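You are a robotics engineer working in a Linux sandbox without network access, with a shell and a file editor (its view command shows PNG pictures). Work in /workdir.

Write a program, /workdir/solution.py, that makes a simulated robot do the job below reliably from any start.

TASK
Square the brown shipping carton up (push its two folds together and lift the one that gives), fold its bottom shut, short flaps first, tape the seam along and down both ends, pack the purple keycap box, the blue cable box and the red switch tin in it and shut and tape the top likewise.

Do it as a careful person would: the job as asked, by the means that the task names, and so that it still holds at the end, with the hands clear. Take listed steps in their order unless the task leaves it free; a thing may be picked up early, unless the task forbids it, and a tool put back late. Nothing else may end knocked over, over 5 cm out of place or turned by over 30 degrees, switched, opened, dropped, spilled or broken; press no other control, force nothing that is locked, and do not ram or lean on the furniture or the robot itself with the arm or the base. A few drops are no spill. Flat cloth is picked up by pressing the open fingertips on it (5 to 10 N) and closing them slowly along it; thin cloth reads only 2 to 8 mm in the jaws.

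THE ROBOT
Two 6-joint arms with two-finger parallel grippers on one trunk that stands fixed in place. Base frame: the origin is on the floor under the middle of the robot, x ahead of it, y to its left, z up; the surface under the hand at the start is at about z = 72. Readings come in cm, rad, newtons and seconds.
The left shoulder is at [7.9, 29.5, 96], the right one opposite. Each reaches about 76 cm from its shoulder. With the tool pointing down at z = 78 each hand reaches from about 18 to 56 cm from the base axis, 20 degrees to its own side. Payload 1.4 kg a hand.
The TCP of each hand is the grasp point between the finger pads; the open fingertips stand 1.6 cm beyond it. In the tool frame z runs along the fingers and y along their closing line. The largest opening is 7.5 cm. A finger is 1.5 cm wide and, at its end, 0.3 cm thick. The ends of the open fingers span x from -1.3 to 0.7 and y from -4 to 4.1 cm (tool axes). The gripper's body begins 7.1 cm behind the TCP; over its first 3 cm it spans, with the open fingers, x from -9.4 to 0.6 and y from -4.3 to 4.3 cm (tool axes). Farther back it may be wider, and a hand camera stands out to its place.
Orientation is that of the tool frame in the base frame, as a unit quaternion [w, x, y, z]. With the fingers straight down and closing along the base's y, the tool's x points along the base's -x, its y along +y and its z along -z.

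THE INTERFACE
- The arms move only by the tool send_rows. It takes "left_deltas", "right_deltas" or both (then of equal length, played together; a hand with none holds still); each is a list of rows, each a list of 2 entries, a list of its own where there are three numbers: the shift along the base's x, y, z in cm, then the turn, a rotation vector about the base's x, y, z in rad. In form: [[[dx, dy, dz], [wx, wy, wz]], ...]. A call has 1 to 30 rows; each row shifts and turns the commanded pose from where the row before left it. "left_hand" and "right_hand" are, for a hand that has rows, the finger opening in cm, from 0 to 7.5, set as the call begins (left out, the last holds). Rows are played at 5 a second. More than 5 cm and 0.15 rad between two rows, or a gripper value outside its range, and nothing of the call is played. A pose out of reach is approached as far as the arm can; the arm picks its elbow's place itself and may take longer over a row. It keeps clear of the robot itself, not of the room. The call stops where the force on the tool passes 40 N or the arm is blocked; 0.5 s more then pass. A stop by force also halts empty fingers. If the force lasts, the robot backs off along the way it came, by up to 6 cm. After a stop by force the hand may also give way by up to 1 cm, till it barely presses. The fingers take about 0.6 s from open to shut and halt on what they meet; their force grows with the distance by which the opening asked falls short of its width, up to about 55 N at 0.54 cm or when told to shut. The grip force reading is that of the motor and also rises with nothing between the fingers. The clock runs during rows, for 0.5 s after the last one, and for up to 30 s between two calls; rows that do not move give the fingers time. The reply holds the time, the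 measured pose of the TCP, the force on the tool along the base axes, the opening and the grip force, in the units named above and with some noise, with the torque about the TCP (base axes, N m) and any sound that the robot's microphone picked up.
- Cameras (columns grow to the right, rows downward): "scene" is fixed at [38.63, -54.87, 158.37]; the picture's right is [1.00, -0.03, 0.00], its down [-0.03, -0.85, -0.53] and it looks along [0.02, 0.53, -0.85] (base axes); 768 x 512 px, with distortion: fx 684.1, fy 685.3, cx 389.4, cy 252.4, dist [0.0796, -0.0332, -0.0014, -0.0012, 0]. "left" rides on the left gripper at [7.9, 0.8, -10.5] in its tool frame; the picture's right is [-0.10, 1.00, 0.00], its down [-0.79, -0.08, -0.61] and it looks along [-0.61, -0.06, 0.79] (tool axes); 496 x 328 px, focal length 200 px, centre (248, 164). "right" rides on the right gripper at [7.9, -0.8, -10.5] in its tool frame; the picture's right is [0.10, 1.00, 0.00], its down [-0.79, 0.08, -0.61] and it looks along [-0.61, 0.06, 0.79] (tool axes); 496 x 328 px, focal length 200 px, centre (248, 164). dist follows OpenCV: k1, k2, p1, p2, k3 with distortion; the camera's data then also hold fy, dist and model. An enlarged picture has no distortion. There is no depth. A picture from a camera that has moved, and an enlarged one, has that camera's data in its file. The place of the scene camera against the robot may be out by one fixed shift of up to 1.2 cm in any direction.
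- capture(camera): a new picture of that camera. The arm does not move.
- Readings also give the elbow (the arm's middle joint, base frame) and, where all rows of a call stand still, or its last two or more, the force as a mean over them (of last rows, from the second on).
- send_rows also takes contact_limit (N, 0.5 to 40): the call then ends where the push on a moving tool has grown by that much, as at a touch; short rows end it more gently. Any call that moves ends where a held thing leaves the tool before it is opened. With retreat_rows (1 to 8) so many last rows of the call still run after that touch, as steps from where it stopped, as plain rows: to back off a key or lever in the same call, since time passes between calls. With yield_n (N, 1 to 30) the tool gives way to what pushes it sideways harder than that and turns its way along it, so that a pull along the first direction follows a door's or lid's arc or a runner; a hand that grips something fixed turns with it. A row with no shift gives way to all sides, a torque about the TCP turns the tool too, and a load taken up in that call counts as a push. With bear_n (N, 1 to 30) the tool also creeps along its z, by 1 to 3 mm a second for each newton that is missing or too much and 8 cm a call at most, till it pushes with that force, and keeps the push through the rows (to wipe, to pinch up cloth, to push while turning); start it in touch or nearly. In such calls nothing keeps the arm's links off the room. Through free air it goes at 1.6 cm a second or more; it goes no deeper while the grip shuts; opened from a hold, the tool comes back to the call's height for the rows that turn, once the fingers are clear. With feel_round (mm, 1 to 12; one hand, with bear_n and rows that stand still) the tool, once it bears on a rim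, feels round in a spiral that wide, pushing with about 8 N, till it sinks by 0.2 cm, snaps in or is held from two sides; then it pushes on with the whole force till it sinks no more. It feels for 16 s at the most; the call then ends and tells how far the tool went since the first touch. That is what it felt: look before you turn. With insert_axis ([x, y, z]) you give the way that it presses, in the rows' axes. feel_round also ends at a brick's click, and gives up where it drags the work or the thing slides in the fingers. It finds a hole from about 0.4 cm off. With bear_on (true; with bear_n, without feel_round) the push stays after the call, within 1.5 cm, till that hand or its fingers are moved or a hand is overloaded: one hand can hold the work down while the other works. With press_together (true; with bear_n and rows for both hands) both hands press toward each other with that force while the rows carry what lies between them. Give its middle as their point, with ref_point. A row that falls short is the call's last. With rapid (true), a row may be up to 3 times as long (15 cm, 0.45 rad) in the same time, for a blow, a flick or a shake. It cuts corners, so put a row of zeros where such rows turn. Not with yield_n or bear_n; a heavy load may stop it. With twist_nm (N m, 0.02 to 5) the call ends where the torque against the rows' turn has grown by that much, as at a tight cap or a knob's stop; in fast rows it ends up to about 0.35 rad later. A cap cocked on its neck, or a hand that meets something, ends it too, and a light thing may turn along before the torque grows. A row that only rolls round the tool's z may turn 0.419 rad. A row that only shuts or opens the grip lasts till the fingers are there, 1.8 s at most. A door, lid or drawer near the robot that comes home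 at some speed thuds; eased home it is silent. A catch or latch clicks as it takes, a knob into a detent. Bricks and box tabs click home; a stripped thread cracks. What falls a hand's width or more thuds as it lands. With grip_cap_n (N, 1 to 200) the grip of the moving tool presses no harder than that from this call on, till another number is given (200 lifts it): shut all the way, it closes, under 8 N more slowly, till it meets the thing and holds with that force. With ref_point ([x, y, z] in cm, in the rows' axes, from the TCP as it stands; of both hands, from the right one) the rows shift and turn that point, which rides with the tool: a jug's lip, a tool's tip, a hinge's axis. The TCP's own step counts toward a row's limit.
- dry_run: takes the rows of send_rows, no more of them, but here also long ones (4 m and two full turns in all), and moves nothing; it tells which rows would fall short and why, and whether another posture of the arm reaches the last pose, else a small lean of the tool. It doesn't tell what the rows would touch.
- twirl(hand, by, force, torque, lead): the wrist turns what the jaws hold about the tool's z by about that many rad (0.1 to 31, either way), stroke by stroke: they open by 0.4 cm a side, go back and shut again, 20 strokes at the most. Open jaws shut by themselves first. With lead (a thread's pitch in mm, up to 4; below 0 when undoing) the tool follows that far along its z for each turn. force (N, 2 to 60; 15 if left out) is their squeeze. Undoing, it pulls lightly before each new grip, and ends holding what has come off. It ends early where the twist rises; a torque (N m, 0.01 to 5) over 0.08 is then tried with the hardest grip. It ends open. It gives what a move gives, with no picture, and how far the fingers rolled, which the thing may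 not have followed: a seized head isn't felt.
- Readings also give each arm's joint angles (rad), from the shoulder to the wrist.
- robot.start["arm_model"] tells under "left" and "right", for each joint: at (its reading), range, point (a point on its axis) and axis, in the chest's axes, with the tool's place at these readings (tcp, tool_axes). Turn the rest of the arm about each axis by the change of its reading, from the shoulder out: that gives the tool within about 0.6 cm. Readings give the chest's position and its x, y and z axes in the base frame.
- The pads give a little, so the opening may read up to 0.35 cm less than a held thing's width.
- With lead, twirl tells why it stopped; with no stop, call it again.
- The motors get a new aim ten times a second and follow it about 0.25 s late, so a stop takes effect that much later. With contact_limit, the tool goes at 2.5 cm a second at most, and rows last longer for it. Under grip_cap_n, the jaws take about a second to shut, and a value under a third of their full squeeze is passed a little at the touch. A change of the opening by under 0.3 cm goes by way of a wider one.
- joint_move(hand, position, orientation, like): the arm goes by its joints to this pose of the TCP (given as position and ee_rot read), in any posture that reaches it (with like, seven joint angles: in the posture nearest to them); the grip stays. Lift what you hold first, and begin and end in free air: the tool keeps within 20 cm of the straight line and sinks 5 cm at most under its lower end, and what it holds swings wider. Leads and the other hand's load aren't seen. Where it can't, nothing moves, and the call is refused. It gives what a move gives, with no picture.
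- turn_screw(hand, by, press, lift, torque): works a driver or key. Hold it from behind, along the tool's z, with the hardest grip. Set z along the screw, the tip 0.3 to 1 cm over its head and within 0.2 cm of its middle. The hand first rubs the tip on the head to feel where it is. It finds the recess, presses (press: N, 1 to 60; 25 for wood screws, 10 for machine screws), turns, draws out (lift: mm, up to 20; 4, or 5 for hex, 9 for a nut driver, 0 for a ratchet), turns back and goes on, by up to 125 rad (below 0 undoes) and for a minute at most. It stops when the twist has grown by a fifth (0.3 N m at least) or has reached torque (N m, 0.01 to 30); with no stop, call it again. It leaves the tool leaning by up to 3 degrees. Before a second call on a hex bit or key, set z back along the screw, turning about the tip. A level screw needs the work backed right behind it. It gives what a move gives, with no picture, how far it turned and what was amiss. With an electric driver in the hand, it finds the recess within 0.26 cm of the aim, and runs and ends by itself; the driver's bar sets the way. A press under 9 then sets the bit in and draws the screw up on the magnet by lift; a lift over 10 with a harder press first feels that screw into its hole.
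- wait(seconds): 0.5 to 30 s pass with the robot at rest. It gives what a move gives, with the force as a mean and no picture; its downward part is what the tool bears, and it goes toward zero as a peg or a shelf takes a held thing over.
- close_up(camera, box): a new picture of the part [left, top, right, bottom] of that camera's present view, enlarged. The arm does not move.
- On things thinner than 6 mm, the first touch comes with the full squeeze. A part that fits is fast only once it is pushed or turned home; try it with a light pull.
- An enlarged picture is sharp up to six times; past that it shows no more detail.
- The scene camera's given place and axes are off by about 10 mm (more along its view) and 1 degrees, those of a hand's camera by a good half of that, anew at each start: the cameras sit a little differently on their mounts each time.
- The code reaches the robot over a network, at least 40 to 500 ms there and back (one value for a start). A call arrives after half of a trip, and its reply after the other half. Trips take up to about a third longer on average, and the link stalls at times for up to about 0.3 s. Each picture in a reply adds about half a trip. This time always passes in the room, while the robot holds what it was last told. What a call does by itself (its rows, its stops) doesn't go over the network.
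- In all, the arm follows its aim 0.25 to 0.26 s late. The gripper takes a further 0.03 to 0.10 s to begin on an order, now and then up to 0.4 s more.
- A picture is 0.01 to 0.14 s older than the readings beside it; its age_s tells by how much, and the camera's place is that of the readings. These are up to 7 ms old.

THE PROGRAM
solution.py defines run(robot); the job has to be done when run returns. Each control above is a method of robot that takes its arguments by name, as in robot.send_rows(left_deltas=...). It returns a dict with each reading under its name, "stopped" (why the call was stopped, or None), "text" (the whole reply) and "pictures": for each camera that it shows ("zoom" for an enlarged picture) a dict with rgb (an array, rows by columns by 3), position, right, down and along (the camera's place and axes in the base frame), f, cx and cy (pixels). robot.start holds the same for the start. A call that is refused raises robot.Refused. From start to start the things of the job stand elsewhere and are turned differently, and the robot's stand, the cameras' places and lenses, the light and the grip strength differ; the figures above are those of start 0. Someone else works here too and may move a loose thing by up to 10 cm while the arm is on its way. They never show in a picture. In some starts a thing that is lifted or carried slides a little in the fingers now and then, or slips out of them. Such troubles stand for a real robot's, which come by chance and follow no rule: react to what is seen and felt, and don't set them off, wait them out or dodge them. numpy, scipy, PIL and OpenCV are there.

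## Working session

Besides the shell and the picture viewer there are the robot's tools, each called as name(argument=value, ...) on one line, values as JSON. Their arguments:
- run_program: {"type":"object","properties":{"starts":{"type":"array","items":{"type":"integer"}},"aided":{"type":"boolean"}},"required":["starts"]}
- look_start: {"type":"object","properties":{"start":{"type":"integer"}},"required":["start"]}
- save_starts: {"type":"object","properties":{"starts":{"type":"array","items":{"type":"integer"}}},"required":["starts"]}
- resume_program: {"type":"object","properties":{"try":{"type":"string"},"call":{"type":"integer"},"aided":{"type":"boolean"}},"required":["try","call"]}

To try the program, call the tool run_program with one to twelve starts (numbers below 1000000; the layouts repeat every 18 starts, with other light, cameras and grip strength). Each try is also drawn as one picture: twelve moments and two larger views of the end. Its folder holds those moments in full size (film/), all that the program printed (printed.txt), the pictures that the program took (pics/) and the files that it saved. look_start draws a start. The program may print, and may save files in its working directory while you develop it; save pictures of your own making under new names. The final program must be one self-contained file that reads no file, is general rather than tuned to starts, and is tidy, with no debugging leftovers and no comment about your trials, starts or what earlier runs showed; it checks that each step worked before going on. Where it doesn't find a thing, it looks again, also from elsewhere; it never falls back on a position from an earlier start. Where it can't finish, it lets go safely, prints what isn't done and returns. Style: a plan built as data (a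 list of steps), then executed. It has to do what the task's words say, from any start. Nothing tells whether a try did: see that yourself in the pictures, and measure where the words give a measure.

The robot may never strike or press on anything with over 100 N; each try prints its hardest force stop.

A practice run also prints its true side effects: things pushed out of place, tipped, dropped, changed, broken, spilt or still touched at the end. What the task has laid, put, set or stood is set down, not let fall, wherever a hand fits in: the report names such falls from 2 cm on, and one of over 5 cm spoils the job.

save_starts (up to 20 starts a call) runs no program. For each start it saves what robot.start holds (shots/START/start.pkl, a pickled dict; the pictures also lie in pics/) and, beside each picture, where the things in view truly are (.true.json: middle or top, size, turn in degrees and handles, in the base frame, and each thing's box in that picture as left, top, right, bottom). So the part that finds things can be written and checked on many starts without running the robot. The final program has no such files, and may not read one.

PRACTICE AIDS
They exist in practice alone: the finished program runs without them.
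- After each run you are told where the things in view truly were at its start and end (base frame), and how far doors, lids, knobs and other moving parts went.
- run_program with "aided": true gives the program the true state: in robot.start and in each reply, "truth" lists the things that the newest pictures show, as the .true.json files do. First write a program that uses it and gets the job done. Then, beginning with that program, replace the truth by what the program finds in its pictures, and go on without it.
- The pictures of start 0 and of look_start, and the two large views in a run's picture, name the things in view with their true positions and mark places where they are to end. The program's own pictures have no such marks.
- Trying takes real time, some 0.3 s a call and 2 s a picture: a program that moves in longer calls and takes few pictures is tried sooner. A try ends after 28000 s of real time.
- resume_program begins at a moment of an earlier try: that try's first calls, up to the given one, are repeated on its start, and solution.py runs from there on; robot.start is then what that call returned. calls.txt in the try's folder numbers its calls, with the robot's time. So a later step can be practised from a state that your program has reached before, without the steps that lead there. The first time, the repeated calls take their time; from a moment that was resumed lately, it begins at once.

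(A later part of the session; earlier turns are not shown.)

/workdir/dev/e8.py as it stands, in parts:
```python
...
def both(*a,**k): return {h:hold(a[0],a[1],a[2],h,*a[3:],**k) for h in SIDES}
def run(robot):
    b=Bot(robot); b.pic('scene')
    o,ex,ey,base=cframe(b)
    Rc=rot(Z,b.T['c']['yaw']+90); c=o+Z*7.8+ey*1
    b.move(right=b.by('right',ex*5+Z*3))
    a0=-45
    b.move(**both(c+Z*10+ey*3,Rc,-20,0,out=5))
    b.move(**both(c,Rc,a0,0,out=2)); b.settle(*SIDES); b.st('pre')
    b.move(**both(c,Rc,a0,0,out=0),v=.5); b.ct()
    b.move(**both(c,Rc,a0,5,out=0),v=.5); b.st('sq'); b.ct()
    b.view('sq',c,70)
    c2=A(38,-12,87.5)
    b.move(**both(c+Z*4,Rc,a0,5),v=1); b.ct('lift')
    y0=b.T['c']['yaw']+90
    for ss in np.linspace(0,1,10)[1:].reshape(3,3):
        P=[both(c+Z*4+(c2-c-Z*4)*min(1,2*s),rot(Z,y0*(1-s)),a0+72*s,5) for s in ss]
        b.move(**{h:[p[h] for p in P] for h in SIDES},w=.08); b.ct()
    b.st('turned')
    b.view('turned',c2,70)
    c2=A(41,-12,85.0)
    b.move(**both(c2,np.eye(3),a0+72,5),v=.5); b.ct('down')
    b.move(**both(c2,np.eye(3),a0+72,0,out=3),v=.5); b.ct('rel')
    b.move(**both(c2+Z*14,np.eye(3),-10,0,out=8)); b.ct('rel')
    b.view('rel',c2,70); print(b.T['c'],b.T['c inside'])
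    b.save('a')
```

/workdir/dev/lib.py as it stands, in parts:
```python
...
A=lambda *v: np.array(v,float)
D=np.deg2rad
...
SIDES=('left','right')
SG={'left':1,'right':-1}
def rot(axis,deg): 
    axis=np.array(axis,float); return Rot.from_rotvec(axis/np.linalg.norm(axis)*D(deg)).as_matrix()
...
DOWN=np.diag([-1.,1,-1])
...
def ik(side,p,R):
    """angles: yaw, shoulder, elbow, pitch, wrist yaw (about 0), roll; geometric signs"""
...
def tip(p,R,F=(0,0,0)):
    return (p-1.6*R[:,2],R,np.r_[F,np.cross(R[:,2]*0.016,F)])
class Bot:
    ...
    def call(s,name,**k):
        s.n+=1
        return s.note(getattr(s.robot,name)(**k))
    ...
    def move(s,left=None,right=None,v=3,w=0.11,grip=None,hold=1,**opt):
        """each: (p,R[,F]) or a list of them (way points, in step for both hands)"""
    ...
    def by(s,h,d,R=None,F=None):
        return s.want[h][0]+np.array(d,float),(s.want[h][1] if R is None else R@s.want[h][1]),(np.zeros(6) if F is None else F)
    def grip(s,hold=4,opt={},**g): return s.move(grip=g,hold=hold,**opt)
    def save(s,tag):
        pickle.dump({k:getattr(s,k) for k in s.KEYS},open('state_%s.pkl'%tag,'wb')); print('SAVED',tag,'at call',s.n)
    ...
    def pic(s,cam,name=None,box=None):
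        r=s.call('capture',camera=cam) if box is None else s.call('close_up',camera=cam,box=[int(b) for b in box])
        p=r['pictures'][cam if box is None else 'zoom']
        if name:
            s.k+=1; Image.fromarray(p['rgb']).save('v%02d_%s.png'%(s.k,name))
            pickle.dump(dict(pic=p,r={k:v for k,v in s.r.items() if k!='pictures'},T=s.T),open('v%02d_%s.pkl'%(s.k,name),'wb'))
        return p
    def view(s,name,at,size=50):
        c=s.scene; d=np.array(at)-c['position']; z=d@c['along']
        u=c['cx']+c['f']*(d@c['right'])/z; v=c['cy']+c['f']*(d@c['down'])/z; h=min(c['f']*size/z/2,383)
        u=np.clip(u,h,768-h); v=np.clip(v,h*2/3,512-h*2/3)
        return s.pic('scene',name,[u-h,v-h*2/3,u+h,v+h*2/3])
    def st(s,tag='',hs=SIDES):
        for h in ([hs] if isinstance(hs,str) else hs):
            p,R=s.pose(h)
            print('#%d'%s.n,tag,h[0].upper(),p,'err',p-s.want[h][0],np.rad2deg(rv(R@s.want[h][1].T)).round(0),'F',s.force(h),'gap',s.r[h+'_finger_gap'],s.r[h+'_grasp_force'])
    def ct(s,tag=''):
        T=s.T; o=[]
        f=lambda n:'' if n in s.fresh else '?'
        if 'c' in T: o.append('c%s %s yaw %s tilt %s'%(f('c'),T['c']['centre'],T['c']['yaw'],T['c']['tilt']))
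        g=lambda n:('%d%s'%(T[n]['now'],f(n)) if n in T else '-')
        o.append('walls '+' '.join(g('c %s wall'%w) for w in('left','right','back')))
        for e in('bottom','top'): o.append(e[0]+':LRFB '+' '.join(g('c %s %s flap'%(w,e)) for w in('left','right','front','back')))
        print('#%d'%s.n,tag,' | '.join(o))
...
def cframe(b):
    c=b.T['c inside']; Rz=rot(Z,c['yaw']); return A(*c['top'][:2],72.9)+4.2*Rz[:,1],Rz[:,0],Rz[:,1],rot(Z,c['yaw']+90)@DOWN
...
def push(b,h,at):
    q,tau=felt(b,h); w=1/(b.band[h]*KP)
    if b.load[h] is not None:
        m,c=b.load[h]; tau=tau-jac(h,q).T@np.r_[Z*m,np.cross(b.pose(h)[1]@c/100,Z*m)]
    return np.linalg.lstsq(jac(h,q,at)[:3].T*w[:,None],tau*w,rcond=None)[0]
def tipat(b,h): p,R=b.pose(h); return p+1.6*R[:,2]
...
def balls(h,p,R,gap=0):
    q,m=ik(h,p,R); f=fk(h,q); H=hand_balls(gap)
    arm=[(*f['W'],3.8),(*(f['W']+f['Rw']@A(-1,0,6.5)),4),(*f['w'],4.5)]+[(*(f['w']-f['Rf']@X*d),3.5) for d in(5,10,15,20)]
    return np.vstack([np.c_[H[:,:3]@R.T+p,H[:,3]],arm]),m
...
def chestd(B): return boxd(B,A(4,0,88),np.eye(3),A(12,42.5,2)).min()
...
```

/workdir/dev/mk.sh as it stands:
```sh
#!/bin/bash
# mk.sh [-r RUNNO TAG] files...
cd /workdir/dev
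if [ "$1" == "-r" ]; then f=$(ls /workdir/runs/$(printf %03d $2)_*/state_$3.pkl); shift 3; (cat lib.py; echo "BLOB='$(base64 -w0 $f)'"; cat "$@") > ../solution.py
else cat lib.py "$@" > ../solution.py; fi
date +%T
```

resume_program(try="runs/013_start14", call=41, aided=true)

```text
start 14: the program ran to its end; ended at 87 s after 19 calls; force stops 0; side effects: none; picture: runs/016_start14/film.png
truly, at the start (base frame, cm): purple keycap box middle [35.2, 11.8, 74.4], turned 154.0 degrees; brown shipping carton inside top [31.4, -10.9, 80.7], turned -99.0 degrees; blue cable box middle [49.5, 12.6, 74.7], turned 4.0 degrees; red switch tin middle [54.0, -3.8, 75.0], turned 119.0 degrees; folded purple t-shirt middle [29.5, 49.9, 75.1], turned -89.0 degrees; folded purple t-shirt middle [29.2, 50.2, 73.0], turned -91.0 degrees; brown shipping carton left bottom flap middle [27.9, -7.3, 73.7], turned to 0.0 degrees (shut 90.0, open 0.0); brown shipping carton front bottom flap middle [27.0, -10.2, 73.1], turned to 0.0 degrees (shut 90.0, open 0.0); brown shipping carton left wall middle [36.0, -8.6, 73.7], turned to 2.0 degrees (shut 90.0, open 0.0); brown shipping carton back bottom flap middle [24.6, -25.0, 74.0], turned to 0.0 degrees (shut 90.0, open 0.0); purple t-shirt middle [58.1, 45.1, 74.4], its own corners (two of the hem, then the upper outer ends) [[51.3, 44.0, 72.1], [53.8, 44.3, 72.2], [61.4, 40.6, 72.1], [50.6, 56.0, 72.1]], the middle of its top edge [62.7, 50.1, 72.2], 20% lying open; brown shipping carton back wall middle [33.1, -26.4, 74.0], turned to 178.0 degrees (shut 90.0, open 0.0); brown shipping carton left top flap middle [44.1, -10.0, 73.7], turned to 0.0 degrees (shut 90.0, open 0.0); brown shipping carton front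 top flap middle [44.0, -13.0, 73.1], turned to 0.0 degrees (shut 90.0, open 0.0); brown shipping carton right bottom flap middle [24.5, -28.0, 73.3], turned to -0.0 degrees (shut 90.0, open 0.0); packing board middle [37.9, -24.3, 72.4], turned -92.0 degrees
truly, at the end (base frame, cm): brown shipping carton middle [36.2, -11.5, 73.1], turned -97.0 degrees; purple keycap box middle [35.2, 11.8, 74.4], turned 154.0 degrees; blue cable box middle [49.5, 12.6, 74.7], turned 4.0 degrees; red switch tin middle [54.0, -3.8, 75.0], turned 119.0 degrees; brown shipping carton right top flap middle [43.1, -23.2, 80.7], turned to -0.0 degrees (shut 90.0, open 0.0); brown shipping carton right wall middle [34.9, -22.2, 80.8], turned to 89.1 degrees (shut 90.0, open 0.0); brown shipping carton left wall middle [37.4, -1.0, 80.8], turned to 89.1 degrees (shut 90.0, open 0.0); brown shipping carton left top flap middle [45.6, -1.9, 80.8], turned to 0.0 degrees (shut 90.0, open 0.0); brown shipping carton back top flap middle [44.7, -12.7, 88.4], turned to 0.6 degrees (shut 90.0, open 0.0); brown shipping carton back wall middle [36.1, -11.7, 88.4], turned to 90.9 degrees (shut 90.0, open 0.0); brown shipping carton left bottom flap middle [29.2, 0.0, 80.8], turned to 0.0 degrees (shut 90.0, open 0.0); brown shipping carton back bottom flap middle [27.6, -10.7, 88.4], turned to 0.0 degrees (shut 90.0, open 0.0); brown shipping carton right bottom flap middle [26.7, -21.2, 80.7], turned to -0.0 degrees (shut 90.0, open 0.0); packing board middle [37.9, -24.3, 72.4], turned -92.0 degrees; red tape gun middle [35.4, -53.0, 75.8], turned 3.0 degrees; brown shipping carton front top flap middle [44.7, -12.5, 73.2], turned to 1.2 degrees (shut 90.0, open 0.0)
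truly, parts that move: brown shipping carton left bottom flap turns from 90 (shut) to 0 (open) degrees: 0 at the start, 0 to 0 on the way, 0 at the end; brown shipping carton front bottom flap turns from 90 (shut) to 0 (open) degrees: 0 at the start, 0 to 0.1 on the way, 0.1 at the end; brown shipping carton left wall turns from 90 (shut) to 0 (open) degrees: 2 at the start, 2 to 127.3 on the way, 89.1 at the end; brown shipping carton back bottom flap turns from 90 (shut) to 0 (open) degrees: 0 at the start, 0 to 0 on the way, 0 at the end; brown shipping carton back wall turns from 90 (shut) to 0 (open) degrees: 178 at the start, 52.7 to 178 on the way, 90.9 at the end; brown shipping carton left top flap turns from 90 (shut) to 0 (open) degrees: 0 at the start, 0 to 0 on the way, 0 at the end; brown shipping carton front top flap turns from 90 (shut) to 0 (open) degrees: 0 at the start, 0 to 1.2 on the way, 1.2 at the end; brown shipping carton right bottom flap turns from 90 (shut) to 0 (open) degrees: -0 at the start, -0 to -0 on the way, -0 at the end
#48 pre L [37.4   2.89 81.43] err [-0.44  0.12 -0.2 ] [-0.  0. -0.] F [-0.7  0.1  0.9] gap 0.0 43.8
#48 pre R [ 33.33 -25.33  81.9 ] err [-0.07 -0.02  0.27] [-1. -1.  0.] F [ 2.3  0.2 -3.1] gap 0.0 34.2
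#49  c [35.6, -11.3, 73.1] yaw -99.0 tilt 0 | walls 89 89 90 | b:LRFB 0 0 0 0 | t:LRFB 0 0 0 0
#50 sq L [37.19  0.12 81.99] err [-0.34 -0.68  0.36] [-1. -1. -1.] F [-1.2  5.8  1.6] gap 0.0 43.9
#50 sq R [ 33.28 -23.01  81.63] err [-0.43  0.33  0.  ] [1. 0. 1.] F [-1.2 -5.4  1.7] gap 0.0 34.0
#50  c [35.6, -11.3, 73.1] yaw -99.0 tilt 0 | walls 89 89 90 | b:LRFB 0 0 0 0 | t:LRFB 0 0 0 0
#52 lift c [35.6, -11.6, 73.1] yaw -98.0 tilt 0 | walls 91 91 88 | b:LRFB 0 0 0 0 | t:LRFB 0 0 0 0
#53  c [35.9, -11.6, 73.1] yaw -97.0 tilt 0 | walls 90 90 89 | b:LRFB 0 0 0 0 | t:LRFB 0 0 0 0
#54  c [36.1, -11.5, 73.1] yaw -97.0 tilt 0 | walls 92 92 88 | b:LRFB 0 0 0 0 | t:LRFB 0 0 0 0
#55  c [36.1, -11.5, 73.1] yaw -97.0 tilt 0 | walls 94 94 85 | b:LRFB 0 0 0 0 | t:LRFB 0 0 0 0
#55 turned L [38.53 -1.23 89.77] err [-0.07 -1.45  1.1 ] [-4. -2. -1.] F [-4.7  1.5  0.9] gap 0.0 43.8
#55 turned R [ 39.03 -22.67  89.97] err [0.43 1.55 1.3 ] [ 4. -1. -2.] F [-4.5  0.9  0. ] gap 0.0 34.3
#57 down c [36.1, -11.5, 73.2] yaw -97.0 tilt 1 | walls 102 102 77 | b:LRFB 0 0 0 0 | t:LRFB 0 0 0? 0
  !IK right [ 41.6  -26.22  86.17] [-0.2   0.99  1.18  1.55  0.51  0.84] -0.02
#58 rel c [36.1, -11.5, 73.1] yaw -97.0 tilt 0 | walls 127 127 52 | b:LRFB 0 0 0 0 | t:LRFB 0 0 0? 0
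#59 rel c [36.2, -11.5, 73.1] yaw -97.0 tilt 0 | walls 89 89 90 | b:LRFB 0 0 0 0 | t:LRFB 0 0 0? 0
{'name': 'brown shipping carton', 'centre': [36.2, -11.5, 73.1], 'size': [21.0, 9.6, 0.4], 'yaw': -97.0, 'tilt': 0, 'foot_top_z': [72.9, 73.2]} {'name': 'brown shipping carton inside', 'top': [31.4, -10.6, 80.7], 'size': [19.8, 13.8], 'yaw': -99.0}
SAVED a at call 60
```

View /workdir/runs/016_start14/film.png

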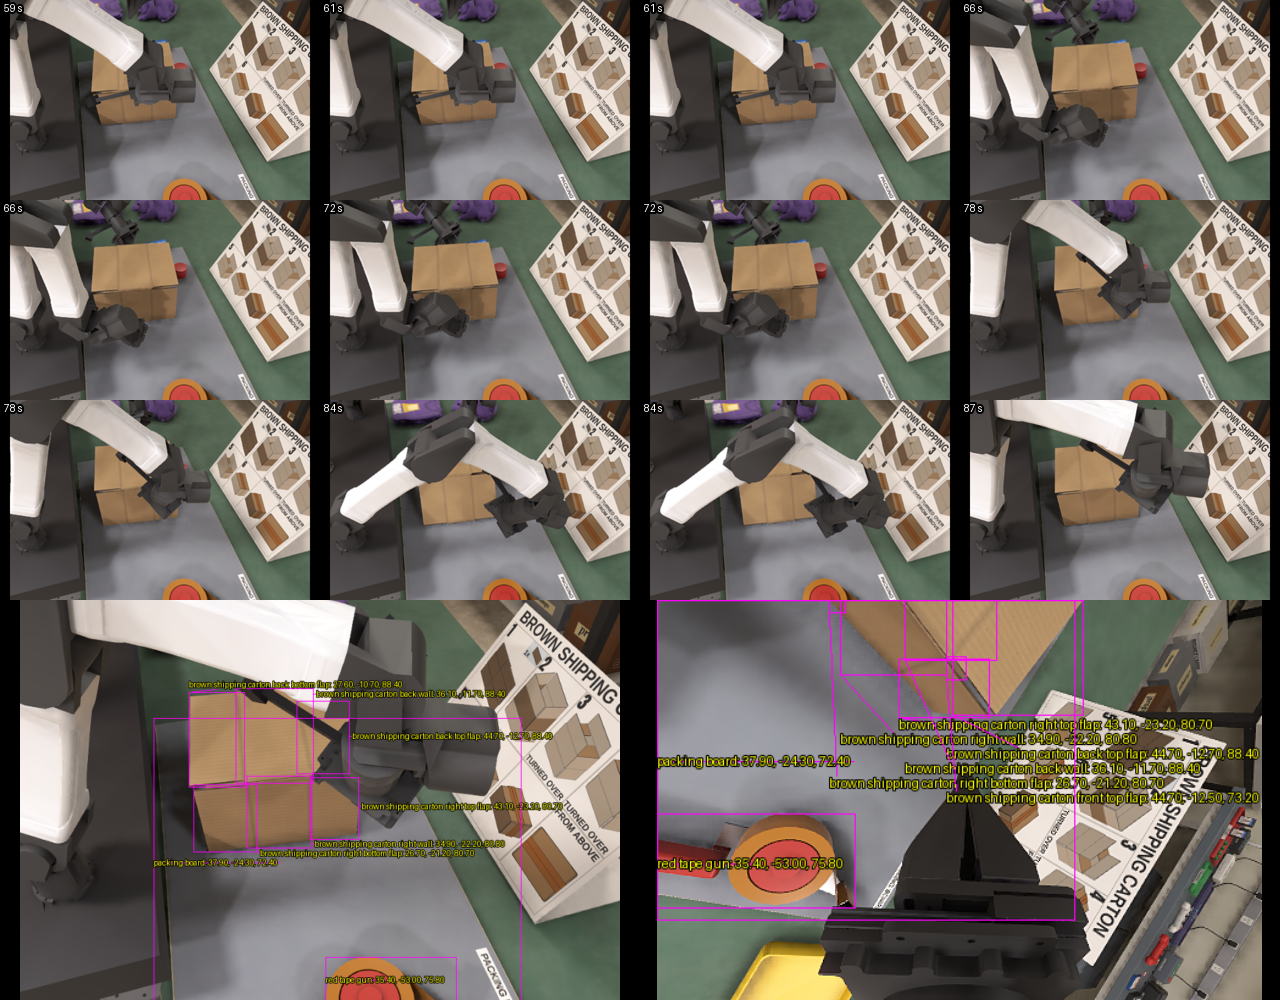

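```bash
cd /workdir/dev && python3 - <<'E'
s=open('e8.py').read()
i=s.index("    b.move(**both(c,Rc,a0,5,out=0)")
s=s[:i]+'''    for f in (9,14,20):
        b.move(**both(c,Rc,a0,f,out=-.3),v=.5); b.st('sq')
        b.move(**both(c+Z*2.5,Rc,a0,f,out=-.3),v=.5); b.ct('lift'); b.st('lift'); print([push(b,h,tipat(b,h)) for h in SIDES])
        if b.T['c']['centre'][2]>74.5: break
        b.move(**both(c,Rc,a0,f,out=-.3),v=.5)
    else: return
    b.call('wait',seconds=3); b.ct('wait')
    c2=A(38,-12,87.5)
    b.move(**both(c+Z*4,Rc,a0,f),v=1); b.ct('lift')
    y0=b.T['c']['yaw']+90
    for ss in np.linspace(0,1,10)[1:].reshape(3,3):
        P=[both(c+Z*4+(c2-c-Z*4)*min(1,2*s),rot(Z,y0*(1-s)),a0+72*s,f) for s in ss]
        b.move(**{h:[p[h] for p in P] for h in SIDES},w=.08); b.ct()
    b.st('turned')
    b.view('turned',c2,70)
    b.save('a')
'''
s=s.replace('+ey*1','+ey*0.3')
open('e8.py','w').write(s)
E
./mk.sh -r 13 b e8.py
```

```text
00:53:29
```

resume_program(try="runs/013_start14", call=41, aided=true)

```text
start 14: the program ran to its end; ended at 85 s after 16 calls; force stops 0; side effects: order carton right is still touched; order carton left is still touched; picture: runs/017_start14/film.png
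truly, at the start (base frame, cm): purple keycap box middle [35.2, 11.8, 74.4], turned 154.0 degrees; brown shipping carton inside top [31.4, -10.9, 80.7], turned -99.0 degrees; blue cable box middle [49.5, 12.6, 74.7], turned 4.0 degrees; red switch tin middle [54.0, -3.8, 75.0], turned 119.0 degrees; folded purple t-shirt middle [29.5, 49.9, 75.1], turned -89.0 degrees; folded purple t-shirt middle [29.2, 50.2, 73.0], turned -91.0 degrees; brown shipping carton left bottom flap middle [27.9, -7.3, 73.7], turned to 0.0 degrees (shut 90.0, open 0.0); brown shipping carton front bottom flap middle [27.0, -10.2, 73.1], turned to 0.0 degrees (shut 90.0, open 0.0); brown shipping carton left wall middle [36.0, -8.6, 73.7], turned to 2.0 degrees (shut 90.0, open 0.0); brown shipping carton back bottom flap middle [24.6, -25.0, 74.0], turned to 0.0 degrees (shut 90.0, open 0.0); purple t-shirt middle [58.1, 45.1, 74.4], its own corners (two of the hem, then the upper outer ends) [[51.3, 44.0, 72.1], [53.8, 44.3, 72.2], [61.4, 40.6, 72.1], [50.6, 56.0, 72.1]], the middle of its top edge [62.7, 50.1, 72.2], 20% lying open; brown shipping carton back wall middle [33.1, -26.4, 74.0], turned to 178.0 degrees (shut 90.0, open 0.0); brown shipping carton left top flap middle [44.1, -10.0, 73.7], turned to 0.0 degrees (shut 90.0, open 0.0); brown shipping carton front top flap middle [44.0, -13.0, 73.1], turned to 0.0 degrees (shut 90.0, open 0.0); brown shipping carton right bottom flap middle [24.5, -28.0, 73.3], turned to -0.0 degrees (shut 90.0, open 0.0); packing board middle [37.9, -24.3, 72.4], turned -92.0 degrees
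truly, at the end (base frame, cm): brown shipping carton middle [36.6, -14.1, 78.9], turned -105.0 degrees; purple keycap box middle [35.2, 11.8, 74.4], turned 154.0 degrees; brown shipping carton inside top [33.3, -16.6, 86.6], turned -105.0 degrees; blue cable box middle [49.5, 12.6, 74.7], turned 4.0 degrees; red switch tin middle [54.0, -3.8, 75.0], turned 119.0 degrees; brown shipping carton left wall middle [40.8, -2.8, 90.1], turned to 129.3 degrees (shut 90.0, open 0.0); brown shipping carton left bottom flap middle [32.8, -1.4, 91.7], turned to 0.0 degrees (shut 90.0, open 0.0); brown shipping carton right wall middle [35.8, -21.9, 82.2], turned to 129.3 degrees (shut 90.0, open 0.0); brown shipping carton left top flap middle [48.8, -4.3, 88.6], turned to 0.0 degrees (shut 90.0, open 0.0); brown shipping carton back wall middle [40.0, -10.6, 93.4], turned to 50.7 degrees (shut 90.0, open 0.0); brown shipping carton right top flap middle [43.8, -23.4, 80.6], turned to -0.0 degrees (shut 90.0, open 0.0); brown shipping carton right bottom flap middle [27.8, -20.5, 83.7], turned to -0.0 degrees (shut 90.0, open 0.0); brown shipping carton back bottom flap middle [31.7, -9.1, 95.0], turned to 0.0 degrees (shut 90.0, open 0.0); brown shipping carton back top flap middle [48.4, -12.1, 91.8], turned to 0.0 degrees (shut 90.0, open 0.0); brown shipping carton front top flap middle [45.0, -15.7, 77.5], turned to 2.8 degrees (shut 90.0, open 0.0); brown shipping carton front bottom flap middle [28.3, -12.6, 80.5], turned to 0.1 degrees (shut 90.0, open 0.0)
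truly, parts that move: brown shipping carton left bottom flap turns from 90 (shut) to 0 (open) degrees: 0 at the start, 0 to 0 on the way, 0 at the end; brown shipping carton front bottom flap turns from 90 (shut) to 0 (open) degrees: 0 at the start, 0 to 0.1 on the way, 0.1 at the end; brown shipping carton left wall turns from 90 (shut) to 0 (open) degrees: 2 at the start, 2 to 129.3 on the way, 129.3 at the end; brown shipping carton back bottom flap turns from 90 (shut) to 0 (open) degrees: 0 at the start, 0 to 0 on the way, 0 at the end; brown shipping carton back wall turns from 90 (shut) to 0 (open) degrees: 178 at the start, 50.7 to 178 on the way, 50.7 at the end; brown shipping carton left top flap turns from 90 (shut) to 0 (open) degrees: 0 at the start, 0 to 0 on the way, 0 at the end; brown shipping carton front top flap turns from 90 (shut) to 0 (open) degrees: 0 at the start, 0 to 2.8 on the way, 2.8 at the end; brown shipping carton right bottom flap turns from 90 (shut) to 0 (open) degrees: -0 at the start, -0 to -0 on the way, -0 at the end
#48 pre L [36.91  2.98 81.72] err [-0.24  0.1   0.09] [-0. -1. -0.] F [ 0.9 -1.1 -3.8] gap 0.0 43.8
#48 pre R [ 32.14 -25.11  81.14] err [-0.57  0.09 -0.49] [ 0.  1. -0.] F [1.  0.6 1.3] gap 0.0 34.2
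#49  c [35.6, -11.3, 73.1] yaw -99.0 tilt 0 | walls 89 89 90 | b:LRFB 0 0 0 0 | t:LRFB 0 0 0 0
#50 sq L [36.53  0.2  81.97] err [-0.26 -0.41  0.34] [-1. -0. -1.] F [-0.4 11.2  1.5] gap 0.0 43.9
#50 sq R [ 32.49 -22.75  81.19] err [-0.57  0.18 -0.44] [1. 1. 1.] F [ -2.  -11.6   1.2] gap 0.0 33.9
#51 lift c [34.3, -15.3, 75.1] yaw -101.0 tilt 10 | walls 123 123 56 | b:LRFB 0 0 0 0 | t:LRFB 0 0 0 0
#51 lift L [36.47 -0.62 85.33] err [-0.32 -1.23  1.2 ] [-2. -2. -2.] F [ 0.3  5.4 -3.7] gap 0.0 43.6
#51 lift R [ 32.83 -22.04  84.45] err [-0.23  0.89  0.32] [ 2. -0.  2.] F [-1.6 -4.1 -4.6] gap 0.0 34.0
[array([-2.02, -4.1 ,  0.69]), array([-2.45,  3.26,  2.57])]
#52 wait c [34.2, -15.4, 75.1] yaw -101.0 tilt 10 | walls 124 124 55 | b:LRFB 0 0 0 0 | t:LRFB 0 0 0 0
#53 lift c [33.2, -15.0, 76.5] yaw -101.0 tilt 13 | walls 124 124 55 | b:LRFB 0 0 0 0 | t:LRFB 0 0 0? 0
#54  c [34.8, -14.9, 77.6] yaw -103.0 tilt 19 | walls 126 126 53 | b:LRFB 0 0 0 0 | t:LRFB 0 0 0 0
#55  c [36.5, -14.1, 78.9] yaw -105.0 tilt 25 | walls 127 127 52 | b:LRFB 0 0 0 0 | t:LRFB 0 0 1 0
#56  c [36.7, -14.1, 78.9] yaw -105.0 tilt 25 | walls 129 129 50 | b:LRFB 0 0 0 0 | t:LRFB 0 0 2 0
#56 turned L [38.85 -1.73 89.73] err [ 0.25 -1.95  1.06] [-4. -3. -1.] F [-4.7  2.6  0.5] gap 0.0 43.2
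#56 turned R [ 38.89 -21.87  89.98] err [0.29 2.35 1.31] [ 6.  1. -2.] F [-5.2 -0.7  1.1] gap 0.0 34.2
SAVED a at call 57
```

```bash
cd /workdir/dev
cat > t.py <<'E'
from lib import *
for xc in (36,42,48):
  for yc in (-26,-15,-5):
    for h in SIDES:
      out=[]
      for cam in (1,-1):
        for ps in (0,20,40,55):
          ok=[]
          for a in range(-100,40,5):
            R=rot(Y,a)@rot(X,-ps*SG[h])@rot(Z,-90*cam*SG[h])@DOWN
            p=A(xc-10.5,yc,88.4)+A(1,0,.25)*np.interp(a,[-45,0],[0,58-xc])
            B,m=balls(h,p,R,4)
            if m>0.03 and chestd(B)>1.5: ok.append(a)
          out.append('%d/%d %s'%(cam,ps,'%d..%d'%(min(ok),max(ok)) if ok else None))
      print(xc,yc,h[0],' | '.join(out))
E
python3 t.py
```

```text
36 -26 l 1/0 None | 1/20 -40..-40 | 1/40 -40..-20 | 1/55 -40..-10 | -1/0 None | -1/20 None | -1/40 None | -1/55 None
36 -26 r 1/0 -40..5 | 1/20 -40..5 | 1/40 -40..5 | 1/55 -20..0 | -1/0 -40..5 | -1/20 -40..5 | -1/40 -45..5 | -1/55 -50..0
36 -15 l 1/0 -40..-35 | 1/20 -40..-15 | 1/40 -40..-5 | 1/55 -40..5 | -1/0 None | -1/20 None | -1/40 None | -1/55 None
36 -15 r 1/0 -40..0 | 1/20 -40..5 | 1/40 -40..10 | 1/55 -40..15 | -1/0 -25..0 | -1/20 -40..10 | -1/40 -40..15 | -1/55 -40..20
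36 -5 l 1/0 -40..-15 | 1/20 -40..-5 | 1/40 -40..5 | 1/55 -40..20 | -1/0 None | -1/20 None | -1/40 None | -1/55 None
36 -5 r 1/0 -40..-5 | 1/20 -40..0 | 1/40 -40..15 | 1/55 -40..25 | -1/0 None | -1/20 -15..10 | -1/40 -35..20 | -1/55 -40..35
42 -26 l 1/0 None | 1/20 -65..-45 | 1/40 -60..-25 | 1/55 -65..-10 | -1/0 None | -1/20 None | -1/40 -65..-65 | -1/55 -70..-65
42 -26 r 1/0 -55..5 | 1/20 -50..5 | 1/40 -50..5 | 1/55 -25..0 | -1/0 -50..5 | -1/20 -55..5 | -1/40 -70..5 | -1/55 -70..5
42 -15 l 1/0 -65..-35 | 1/20 -65..-20 | 1/40 -60..-5 | 1/55 -60..10 | -1/0 None | -1/20 None | -1/40 -65..-65 | -1/55 -70..-60
42 -15 r 1/0 -65..0 | 1/20 -60..5 | 1/40 -50..15 | 1/55 -45..15 | -1/0 -40..5 | -1/20 -50..10 | -1/40 -55..20 | -1/55 -60..25
42 -5 l 1/0 -65..-15 | 1/20 -65..-5 | 1/40 -60..5 | 1/55 -60..25 | -1/0 None | -1/20 None | -1/40 -60..-60 | -1/55 -60..-55
42 -5 r 1/0 -65..-5 | 1/20 -65..5 | 1/40 -60..15 | 1/55 -60..25 | -1/0 None | -1/20 -60..10 | -1/40 -60..25 | -1/55 -55..35
48 -26 l 1/0 None | 1/20 -75..-50 | 1/40 -70..-25 | 1/55 -75..-15 | -1/0 None | -1/20 -75..-75 | -1/40 -100..-65 | -1/55 -100..-60
48 -26 r 1/0 -65..5 | 1/20 -60..10 | 1/40 -65..5 | 1/55 -75..5 | -1/0 -60..10 | -1/20 -70..10 | -1/40 -75..10 | -1/55 -85..5
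48 -15 l 1/0 -75..-40 | 1/20 -75..-20 | 1/40 -70..-5 | 1/55 -75..10 | -1/0 None | -1/20 -75..-70 | -1/40 -90..-60 | -1/55 -90..-55
48 -15 r 1/0 -70..5 | 1/20 -70..10 | 1/40 -65..15 | 1/55 -65..20 | -1/0 -70..5 | -1/20 -65..15 | -1/40 -70..20 | -1/55 -75..25
48 -5 l 1/0 -75..-20 | 1/20 -70..-5 | 1/40 -70..10 | 1/55 -70..25 | -1/0 None | -1/20 -70..-60 | -1/40 -75..-50 | -1/55 -75..-50
48 -5 r 1/0 -75..-5 | 1/20 -70..5 | 1/40 -65..15 | 1/55 -65..30 | -1/0 -70..-70 | -1/20 -70..15 | -1/40 -70..25 | -1/55 -70..35
```

```bash
cd /workdir/dev && cat > e9.py <<'E'
def run(robot):
    b=Bot(robot); b.pic('scene')
    o,ex,ey,base=cframe(b)
    Rc=rot(Z,b.T['c']['yaw']+90); H=o+Z*15.5-ey*4.8
    b.move(right=[b.by('right',ex*5+Z*3),(A(36,-40,97),DOWN)])
    h='left'
    Rt=lambda a,Rc=Rc,ps=35:Rc@rot(Y,a)@rot(X,-ps*SG[h])@rot(Z,-90*SG[h])@DOWN
    n=ey*np.sin(D(50))+Z*np.cos(D(50)); R=Rt(-40)
    L=lambda u,z,g=2:tip(H+ey*u+Z*z+n*g,R)
    b.move(left=L(-9,4),grip=dict(left=4))
    b.move(left=[L(-9,-2),L(-5.5,-1.5)],v=1); b.ct()
    b.move(left=[L(-4,0.5)],v=1); b.ct()
    b.move(left=[L(-2.4,2.55)],v=1); b.ct(); b.view('scoop',H,60)
    b.move(left=L(-2.4,2.55,.2),v=.6,grip=dict(left=0),hold=3); b.ct(); b.st('grip','left')
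    p=H+ey*-2.4+Z*2.55
    for a,q in [(-30,A(36,-11,93)),(-20,A(43,-11,97)),(-10,A(46,-11,101))]:
        b.move(left=tip(q,Rt(a,np.eye(3),45)),v=1); b.ct()
    b.view('air',A(42,-11,88),60); b.st('air','left')
    for a,q in [(-8,A(47,-11,97)),(-5,A(49,-11,95)),(-5,A(50,-11,93.8))]:
        b.move(left=tip(q,Rt(a,np.eye(3),45)),v=1); b.ct()
    b.grip(left=3); b.ct()
    b.move(left=[b.by('left',A(-1,8,6)),(A(36,20,100),DOWN)]); b.ct()
    b.view('rel',A(42,-11,88),60); print(b.T['c'],b.T['c inside'])
    b.save('a')
E
./mk.sh -r 13 b e9.py
```

```text
00:55:40
```

resume_program(try="runs/013_start14", call=41, aided=true)

```text
start 14: the program ran to its end; ended at 96 s after 19 calls; force stops 0; side effects: order carton right bottom is still touched; picture: runs/018_start14/film.png
truly, at the start (base frame, cm): purple keycap box middle [35.2, 11.8, 74.4], turned 154.0 degrees; brown shipping carton inside top [31.4, -10.9, 80.7], turned -99.0 degrees; blue cable box middle [49.5, 12.6, 74.7], turned 4.0 degrees; red switch tin middle [54.0, -3.8, 75.0], turned 119.0 degrees; folded purple t-shirt middle [29.5, 49.9, 75.1], turned -89.0 degrees; folded purple t-shirt middle [29.2, 50.2, 73.0], turned -91.0 degrees; brown shipping carton left bottom flap middle [27.9, -7.3, 73.7], turned to 0.0 degrees (shut 90.0, open 0.0); brown shipping carton front bottom flap middle [27.0, -10.2, 73.1], turned to 0.0 degrees (shut 90.0, open 0.0); brown shipping carton left wall middle [36.0, -8.6, 73.7], turned to 2.0 degrees (shut 90.0, open 0.0); brown shipping carton back bottom flap middle [24.6, -25.0, 74.0], turned to 0.0 degrees (shut 90.0, open 0.0); purple t-shirt middle [58.1, 45.1, 74.4], its own corners (two of the hem, then the upper outer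 ends) [[51.3, 44.0, 72.1], [53.8, 44.3, 72.2], [61.4, 40.6, 72.1], [50.6, 56.0, 72.1]], the middle of its top edge [62.7, 50.1, 72.2], 20% lying open; brown shipping carton back wall middle [33.1, -26.4, 74.0], turned to 178.0 degrees (shut 90.0, open 0.0); brown shipping carton left top flap middle [44.1, -10.0, 73.7], turned to 0.0 degrees (shut 90.0, open 0.0); brown shipping carton front top flap middle [44.0, -13.0, 73.1], turned to 0.0 degrees (shut 90.0, open 0.0); brown shipping carton right bottom flap middle [24.5, -28.0, 73.3], turned to -0.0 degrees (shut 90.0, open 0.0); packing board middle [37.9, -24.3, 72.4], turned -92.0 degrees
truly, at the end (base frame, cm): brown shipping carton middle [35.6, -2.1, 74.7], turned -132.0 degrees; purple keycap box middle [35.2, 11.8, 74.4], turned 154.0 degrees; brown shipping carton inside top [31.9, -0.2, 82.4], turned -132.0 degrees; blue cable box middle [49.5, 12.6, 74.7], turned 4.0 degrees; red switch tin middle [56.8, -1.9, 75.0], turned 117.0 degrees; brown shipping carton left bottom flap middle [34.6, 8.8, 83.5], turned to -1.0 degrees (shut 90.0, open 0.0); brown shipping carton left wall middle [40.7, 3.2, 83.3], turned to 73.2 degrees (shut 90.0, open 0.0); red tape gun middle [35.4, -53.0, 75.8], turned 3.0 degrees; brown shipping carton back bottom flap middle [25.2, -1.6, 90.0], turned to -18.8 degrees (shut 90.0, open 0.0); brown shipping carton right top flap middle [32.7, -17.9, 79.9], turned to 0.4 degrees (shut 90.0, open 0.0); brown shipping carton back top flap middle [38.0, -12.9, 88.5], turned to 0.0 degrees (shut 90.0, open 0.0); brown shipping carton back wall middle [31.6, -7.1, 88.6], turned to 106.8 degrees (shut 90.0, open 0.0); packing board middle [37.9, -24.3, 72.4], turned -92.0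 degrees; brown shipping carton left top flap middle [46.8, -2.3, 83.1], turned to 0.4 degrees (shut 90.0, open 0.0); brown shipping carton front bottom flap middle [29.2, 3.6, 74.9], turned to 1.3 degrees (shut 90.0, open 0.0); brown shipping carton right wall middle [26.5, -12.5, 80.1], turned to 73.2 degrees (shut 90.0, open 0.0)
truly, parts that move: brown shipping carton left bottom flap turns from 90 (shut) to 0 (open) degrees: 0 at the start, -1 to 0.9 on the way, -1 at the end; brown shipping carton front bottom flap turns from 90 (shut) to 0 (open) degrees: 0 at the start, 0 to 1.3 on the way, 1.3 at the end; brown shipping carton left wall turns from 90 (shut) to 0 (open) degrees: 2 at the start, 2 to 89.1 on the way, 73.2 at the end; brown shipping carton back bottom flap turns from 90 (shut) to 0 (open) degrees: 0 at the start, -44.5 to 1.6 on the way, -18.8 at the end; brown shipping carton back wall turns from 90 (shut) to 0 (open) degrees: 178 at the start, 90.9 to 178 on the way, 106.8 at the end; brown shipping carton left top flap turns from 90 (shut) to 0 (open) degrees: 0 at the start, -6.9 to 0.4 on the way, 0.4 at the end; brown shipping carton front top flap turns from 90 (shut) to 0 (open) degrees: 0 at the start, 0 to 1.4 on the way, 1.4 at the end; brown shipping carton right bottom flap turns from 90 (shut) to 0 (open) degrees: -0 at the start, -0 to -0 on the way, -0 at the end
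#46  c [35.7, -11.3, 73.1] yaw -99.0 tilt 0 | walls 70 70 110 | b:LRFB 0 0 0 1 | t:LRFB 0 0 0 0
#47  c [35.7, -11.3, 73.8] yaw -99.0 tilt 4 | walls 70 70 109 | b:LRFB 0 0 0 0 | t:LRFB 0 0 1 0
#48  c [35.9, -11.5, 74.8] yaw -98.0 tilt 9 | walls 71 71 108 | b:LRFB 0 0 0 0 | t:LRFB 0 0 1 0
#50  c [36.2, -10.8, 73.6] yaw -101.0 tilt 4 | walls 62 62 117 | b:LRFB 0 0 0 -44 | t:LRFB 0 0 1? 0
#50 grip L [28.17 -9.72 93.69] err [ 0.27 -0.6   1.61] [-2. -3. -2.] F [ 1.9 -3.2  1.8] gap 0.26 57.3
#51  c [39.0, -9.5, 79.3] yaw -99.0 tilt 28 | walls 31 31 148 | b:LRFB 0 0 0 -34 | t:LRFB -5 0 1? 0
#52  c [41.8, -9.4, 83.2] yaw -96.0 tilt 47 | walls 36 36 143 | b:LRFB 0 0 0 -23 | t:LRFB -4 0 1? 0
#53  c [42.0, -10.5, 83.3] yaw -91.0 tilt 47 | walls 52 52 127 | b:LRFB 0 0 0 -33 | t:LRFB -1 0 1? 0
#54 air L [ 46.83  -9.96 102.6 ] err [ 1.03 -0.09  0.49] [-1. -3. -0.] F [-5.9  4.  -3.7] gap 0.26 57.0
#55  c [42.9, -9.2, 84.7] yaw -93.0 tilt 58 | walls 34 34 145 | b:LRFB 0 0 0 -23 | t:LRFB -6 0 1? 0
#56  c [44.6, -9.1, 85.8] yaw -93.0 tilt 66 | walls 34 34 145 | b:LRFB 0 0 0 -13 | t:LRFB -6 0 1? 0
#57  c [44.7, -9.4, 85.7] yaw -94.0 tilt 68 | walls 38 38 141 | b:LRFB 0 0 0 -11 | t:LRFB -6 0 1? 0
#58  c [42.8, -10.8, 83.1] yaw -99.0 tilt 61 | walls 56 56 123 | b:LRFB 0 0 0 -16 | t:LRFB -4 0 1? 0
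#59  c [35.6, -2.1, 74.7] yaw -132.0 tilt 8 | walls 73 73 106 | b:LRFB -1 0? 1 -18 | t:LRFB 0 0 1? 0
{'name': 'brown shipping carton', 'centre': [35.6, -2.1, 74.7], 'size': [21.0, 9.6, 0.4], 'yaw': -132.0, 'tilt': 8, 'foot_top_z': [72.9, 76.5]} {'name': 'brown shipping carton inside', 'top': [31.9, -0.2, 82.4], 'size': [19.8, 13.8], 'yaw': -132.0}
SAVED a at call 60
```

View /workdir/runs/018_start14/film.png

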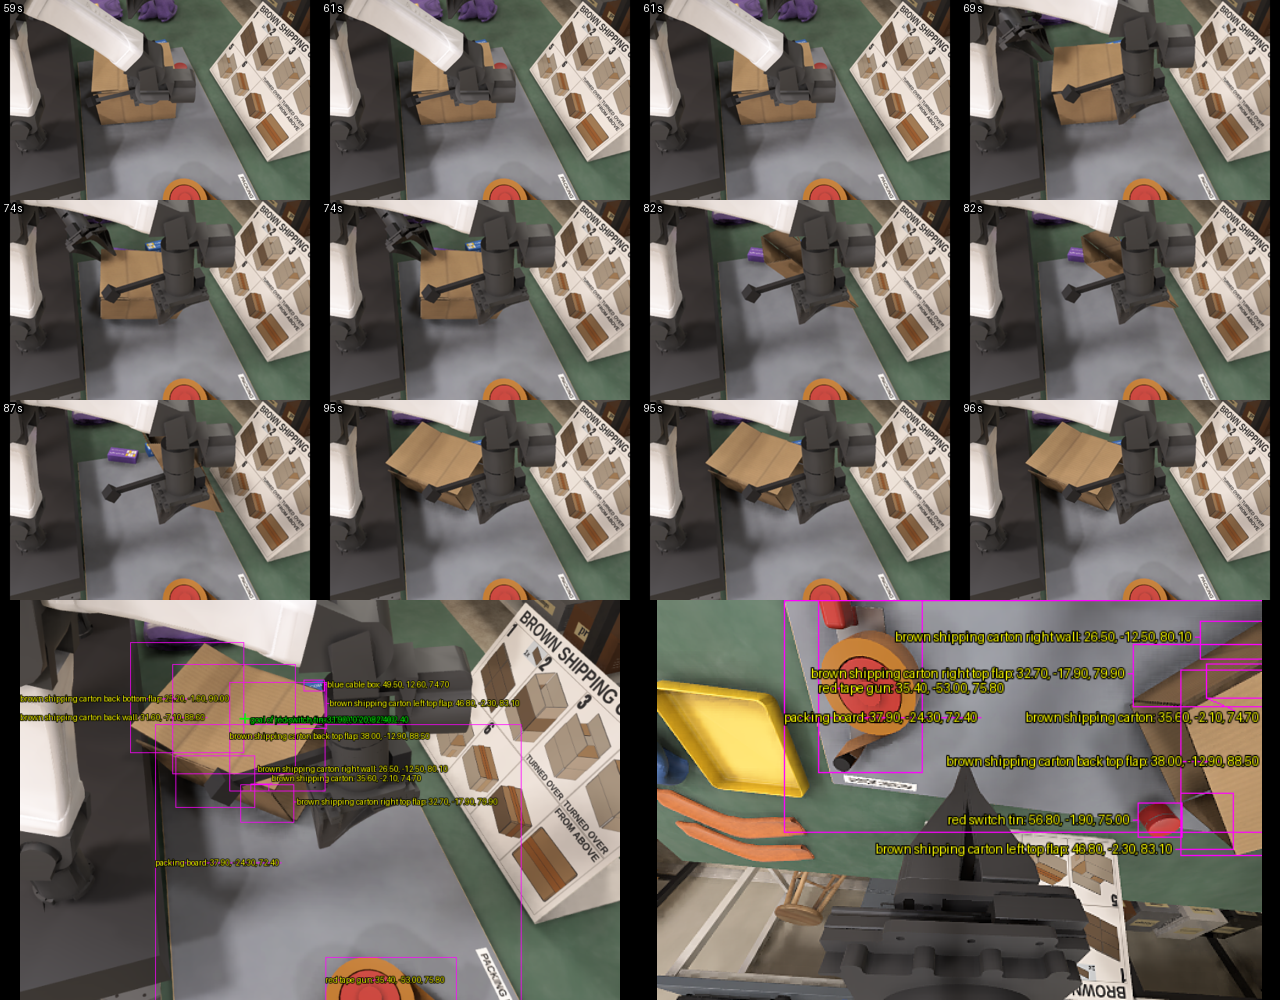

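```bash
cd /workdir/dev
cat > t.py <<'E'
from lib import *
ROL=A(14.05,-5.1,0)
def gunpose(r,d,al):
    # d: travel direction; al: nose turned toward travel
    x=-Z*np.cos(D(al))+d*np.sin(D(al)); y=-(d*np.cos(D(al))+Z*np.sin(D(al)))
    G=np.column_stack([x,y,np.cross(x,y)]); return r-G@ROL,G
def score(h,c,sig,gr,gx,stages):
    d=rot(Z,sig)@X; out=[]
    for s,dz,als in stages:
        best=(-9,0)
        for al in als:
            o,G=gunpose(c+d*s+Z*dz,d,al); p=o+G@A(gx,-1.8,0); R=G@gr
            q,m=ik(h,p,R)
            if m>best[0]:
                B,_=balls(h,p,R,2.2); m=min(m,(chestd(B)-1)/10)
                if m>best[0]: best=(m,al)
        out.append(best)
    return out
loose=[(-12,-5,(10,20,30,45)),(-10,1.3,(0,15,30)),(10,1.3,(-15,0,15,30)),(15,0,(55,65))]
full=loose[:3]+[(12,-4,(55,70,90)),(12,-4,(145,))]
if __name__=='__main__':
  for nm,st in (('loose',loose),('full',full)):
    for rev in (0,180):
      for be in (0,20,40):
        gr=rot(Y,-be)@rot(Z,rev)@DOWN
        res=[]
        for sig in range(-180,180,15):
          for xc in (38,44,50):
            m=min(x[0] for zc in (83.3,90.3) for yc in (-22,-8) for x in score('right',A(xc,yc,zc),sig,gr,-5,st))
            res.append((round(m,2),sig,xc))
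        res.sort(reverse=True); seen=set(); o=[]
        for r in res:
            if r[1] not in seen and r[0]>0: seen.add(r[1]); o.append('%.2f/%d/%d'%r)
        print(nm,rev,be,' '.join(o[:12]))
E
python3 t.py
```

```text
loose 0 0 
loose 0 20 
loose 0 40 0.14/30/50
loose 180 0 0.19/150/50 0.18/135/50 0.08/120/50
loose 180 20 0.54/120/50 0.50/105/50 0.43/90/50 0.39/60/50 0.37/75/50 0.33/45/50 0.27/135/50 0.17/150/38
loose 180 40 0.77/90/50 0.60/75/50 0.57/105/50 0.49/60/50 0.46/45/50 0.39/120/44 0.29/135/38
full 0 0 
full 0 20 
full 0 40 
full 180 0 
full 180 20 
full 180 40 
```

```bash
cd /workdir/dev && sed -i 's/(12,-4,(55,70,90)),(12,-4,(145,))/(12,-4,(-55,-70)),(12,-4,(-25,))/; s/(-15,0,15,30)/(-55,-30,0,30)/; s/(-10,1.3,(0,15,30))/(-10,1.3,(-30,0,30))/; s/for nm,st in ((.loose.,loose),/for nm,st in (/; s/full)):/full),):/; s/(38,44,50)/(40,45,50)/' t.py && sed -i 's/if r\[1\] not in seen and r\[0\]>0/if r[0]>0/' t.py && python3 t.py
```

```text
full 0 0 
full 0 20 
full 0 40 
full 180 0 0.26/105/50 0.24/90/50 0.22/90/45 0.04/105/45 0.04/90/40 0.01/120/50
full 180 20 0.51/120/50 0.31/105/45 0.30/105/50 0.27/135/50 0.22/120/45 0.12/105/40
full 180 40 0.14/120/45 0.13/120/50 0.06/135/40 0.06/120/40
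```

```bash
cd /workdir/dev && cat > t2.py <<'E'
from t import *
for yc in (-24,-15,-6):
    for rev in (0,180):
      for be in (0,15,30):
        gr=rot(Y,-be)@rot(Z,rev)@DOWN
        res=[]
        for sig in (range(60,150,15) if rev else range(135,285,15)):
          for xc in (40,45,50):
            s=np.array([[x[0] for x in score('right',A(xc,yc,zc),sig,gr,-5,full)] for zc in (83.3,90.3)])
            res.append((round(s.min(),2),sig,xc,s.argmin()))
        res.sort(reverse=True)
        print(yc,rev,be,' '.join('%.2f/%d/%d(%d)'%r for r in res[:6]))
E
python3 t2.py
```

```text
-24 0 0 -0.67/135/50(3) -0.70/165/50(3) -0.87/150/50(3) -1.03/135/45(3) -1.32/165/40(5) -1.35/180/40(5)
-24 0 15 -0.49/165/45(5) -0.56/135/45(4) -0.59/165/40(3) -0.63/135/50(0) -0.65/150/50(3) -0.78/180/40(5)
-24 0 30 -0.27/150/45(3) -0.40/165/40(3) -0.41/150/50(5) -0.42/150/40(3) -0.52/135/50(4) -0.57/135/45(4)
-24 180 0 0.33/90/50(0) 0.28/90/45(0) 0.27/75/50(0) 0.21/105/50(3) 0.13/90/40(3) 0.13/75/45(0)
-24 180 15 0.59/105/50(3) 0.48/105/45(3) 0.42/90/50(3) 0.39/120/50(3) 0.34/90/45(3) 0.30/120/45(3)
-24 180 30 0.43/120/50(5) 0.43/105/50(3) 0.36/105/45(3) 0.28/90/45(3) 0.26/90/40(3) 0.24/90/50(8)
-15 0 0 -0.65/150/50(4) -0.65/135/50(4) -0.65/135/45(4) -0.65/135/40(4) -0.70/165/50(3) -0.91/150/45(3)
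-15 0 15 -0.37/165/50(3) -0.39/180/40(5) -0.54/150/45(0) -0.58/150/50(0) -0.71/150/40(3) -0.78/135/40(0)
-15 0 30 -0.30/165/45(5) -0.44/150/50(4) -0.46/165/40(3) -0.47/180/40(5) -0.50/150/45(4) -0.60/150/40(4)
-15 180 0 0.33/105/50(3) 0.30/90/50(0) 0.23/90/45(0) 0.12/75/50(8) 0.07/90/40(0) 0.06/105/45(3)
-15 180 15 0.49/105/50(3) 0.42/120/50(3) 0.40/105/45(3) 0.30/135/50(3) 0.30/120/45(3) 0.30/90/50(8)
-15 180 30 0.50/120/50(3) 0.37/105/50(3) 0.31/105/45(3) 0.12/135/50(5) 0.12/120/45(3) 0.07/105/40(3)
-6 0 0 -0.65/180/50(4) -0.65/165/50(4) -0.65/150/50(4) -0.65/150/45(4) -0.65/150/40(4) -0.65/135/50(4)
-6 0 15 -0.44/180/45(5) -0.50/165/50(0) -0.51/165/45(0) -0.55/165/40(3) -0.68/135/50(4) -0.72/135/45(4)
-6 0 30 -0.32/180/40(5) -0.40/165/45(4) -0.49/165/40(4) -0.55/165/50(5) -0.58/150/50(4) -0.64/150/45(4)
-6 180 0 0.37/105/50(0) 0.23/90/45(0) 0.08/105/45(3) 0.07/90/50(8) 0.05/120/50(3) 0.05/90/40(0)
-6 180 15 0.43/120/50(3) 0.34/105/50(8) 0.34/105/45(3) 0.30/135/50(3) 0.30/120/45(3) 0.18/105/40(3)
-6 180 30 0.45/120/50(3) 0.27/135/50(5) 0.12/120/45(3) -0.07/135/45(3) -0.10/135/40(3) -0.10/120/40(3)
```

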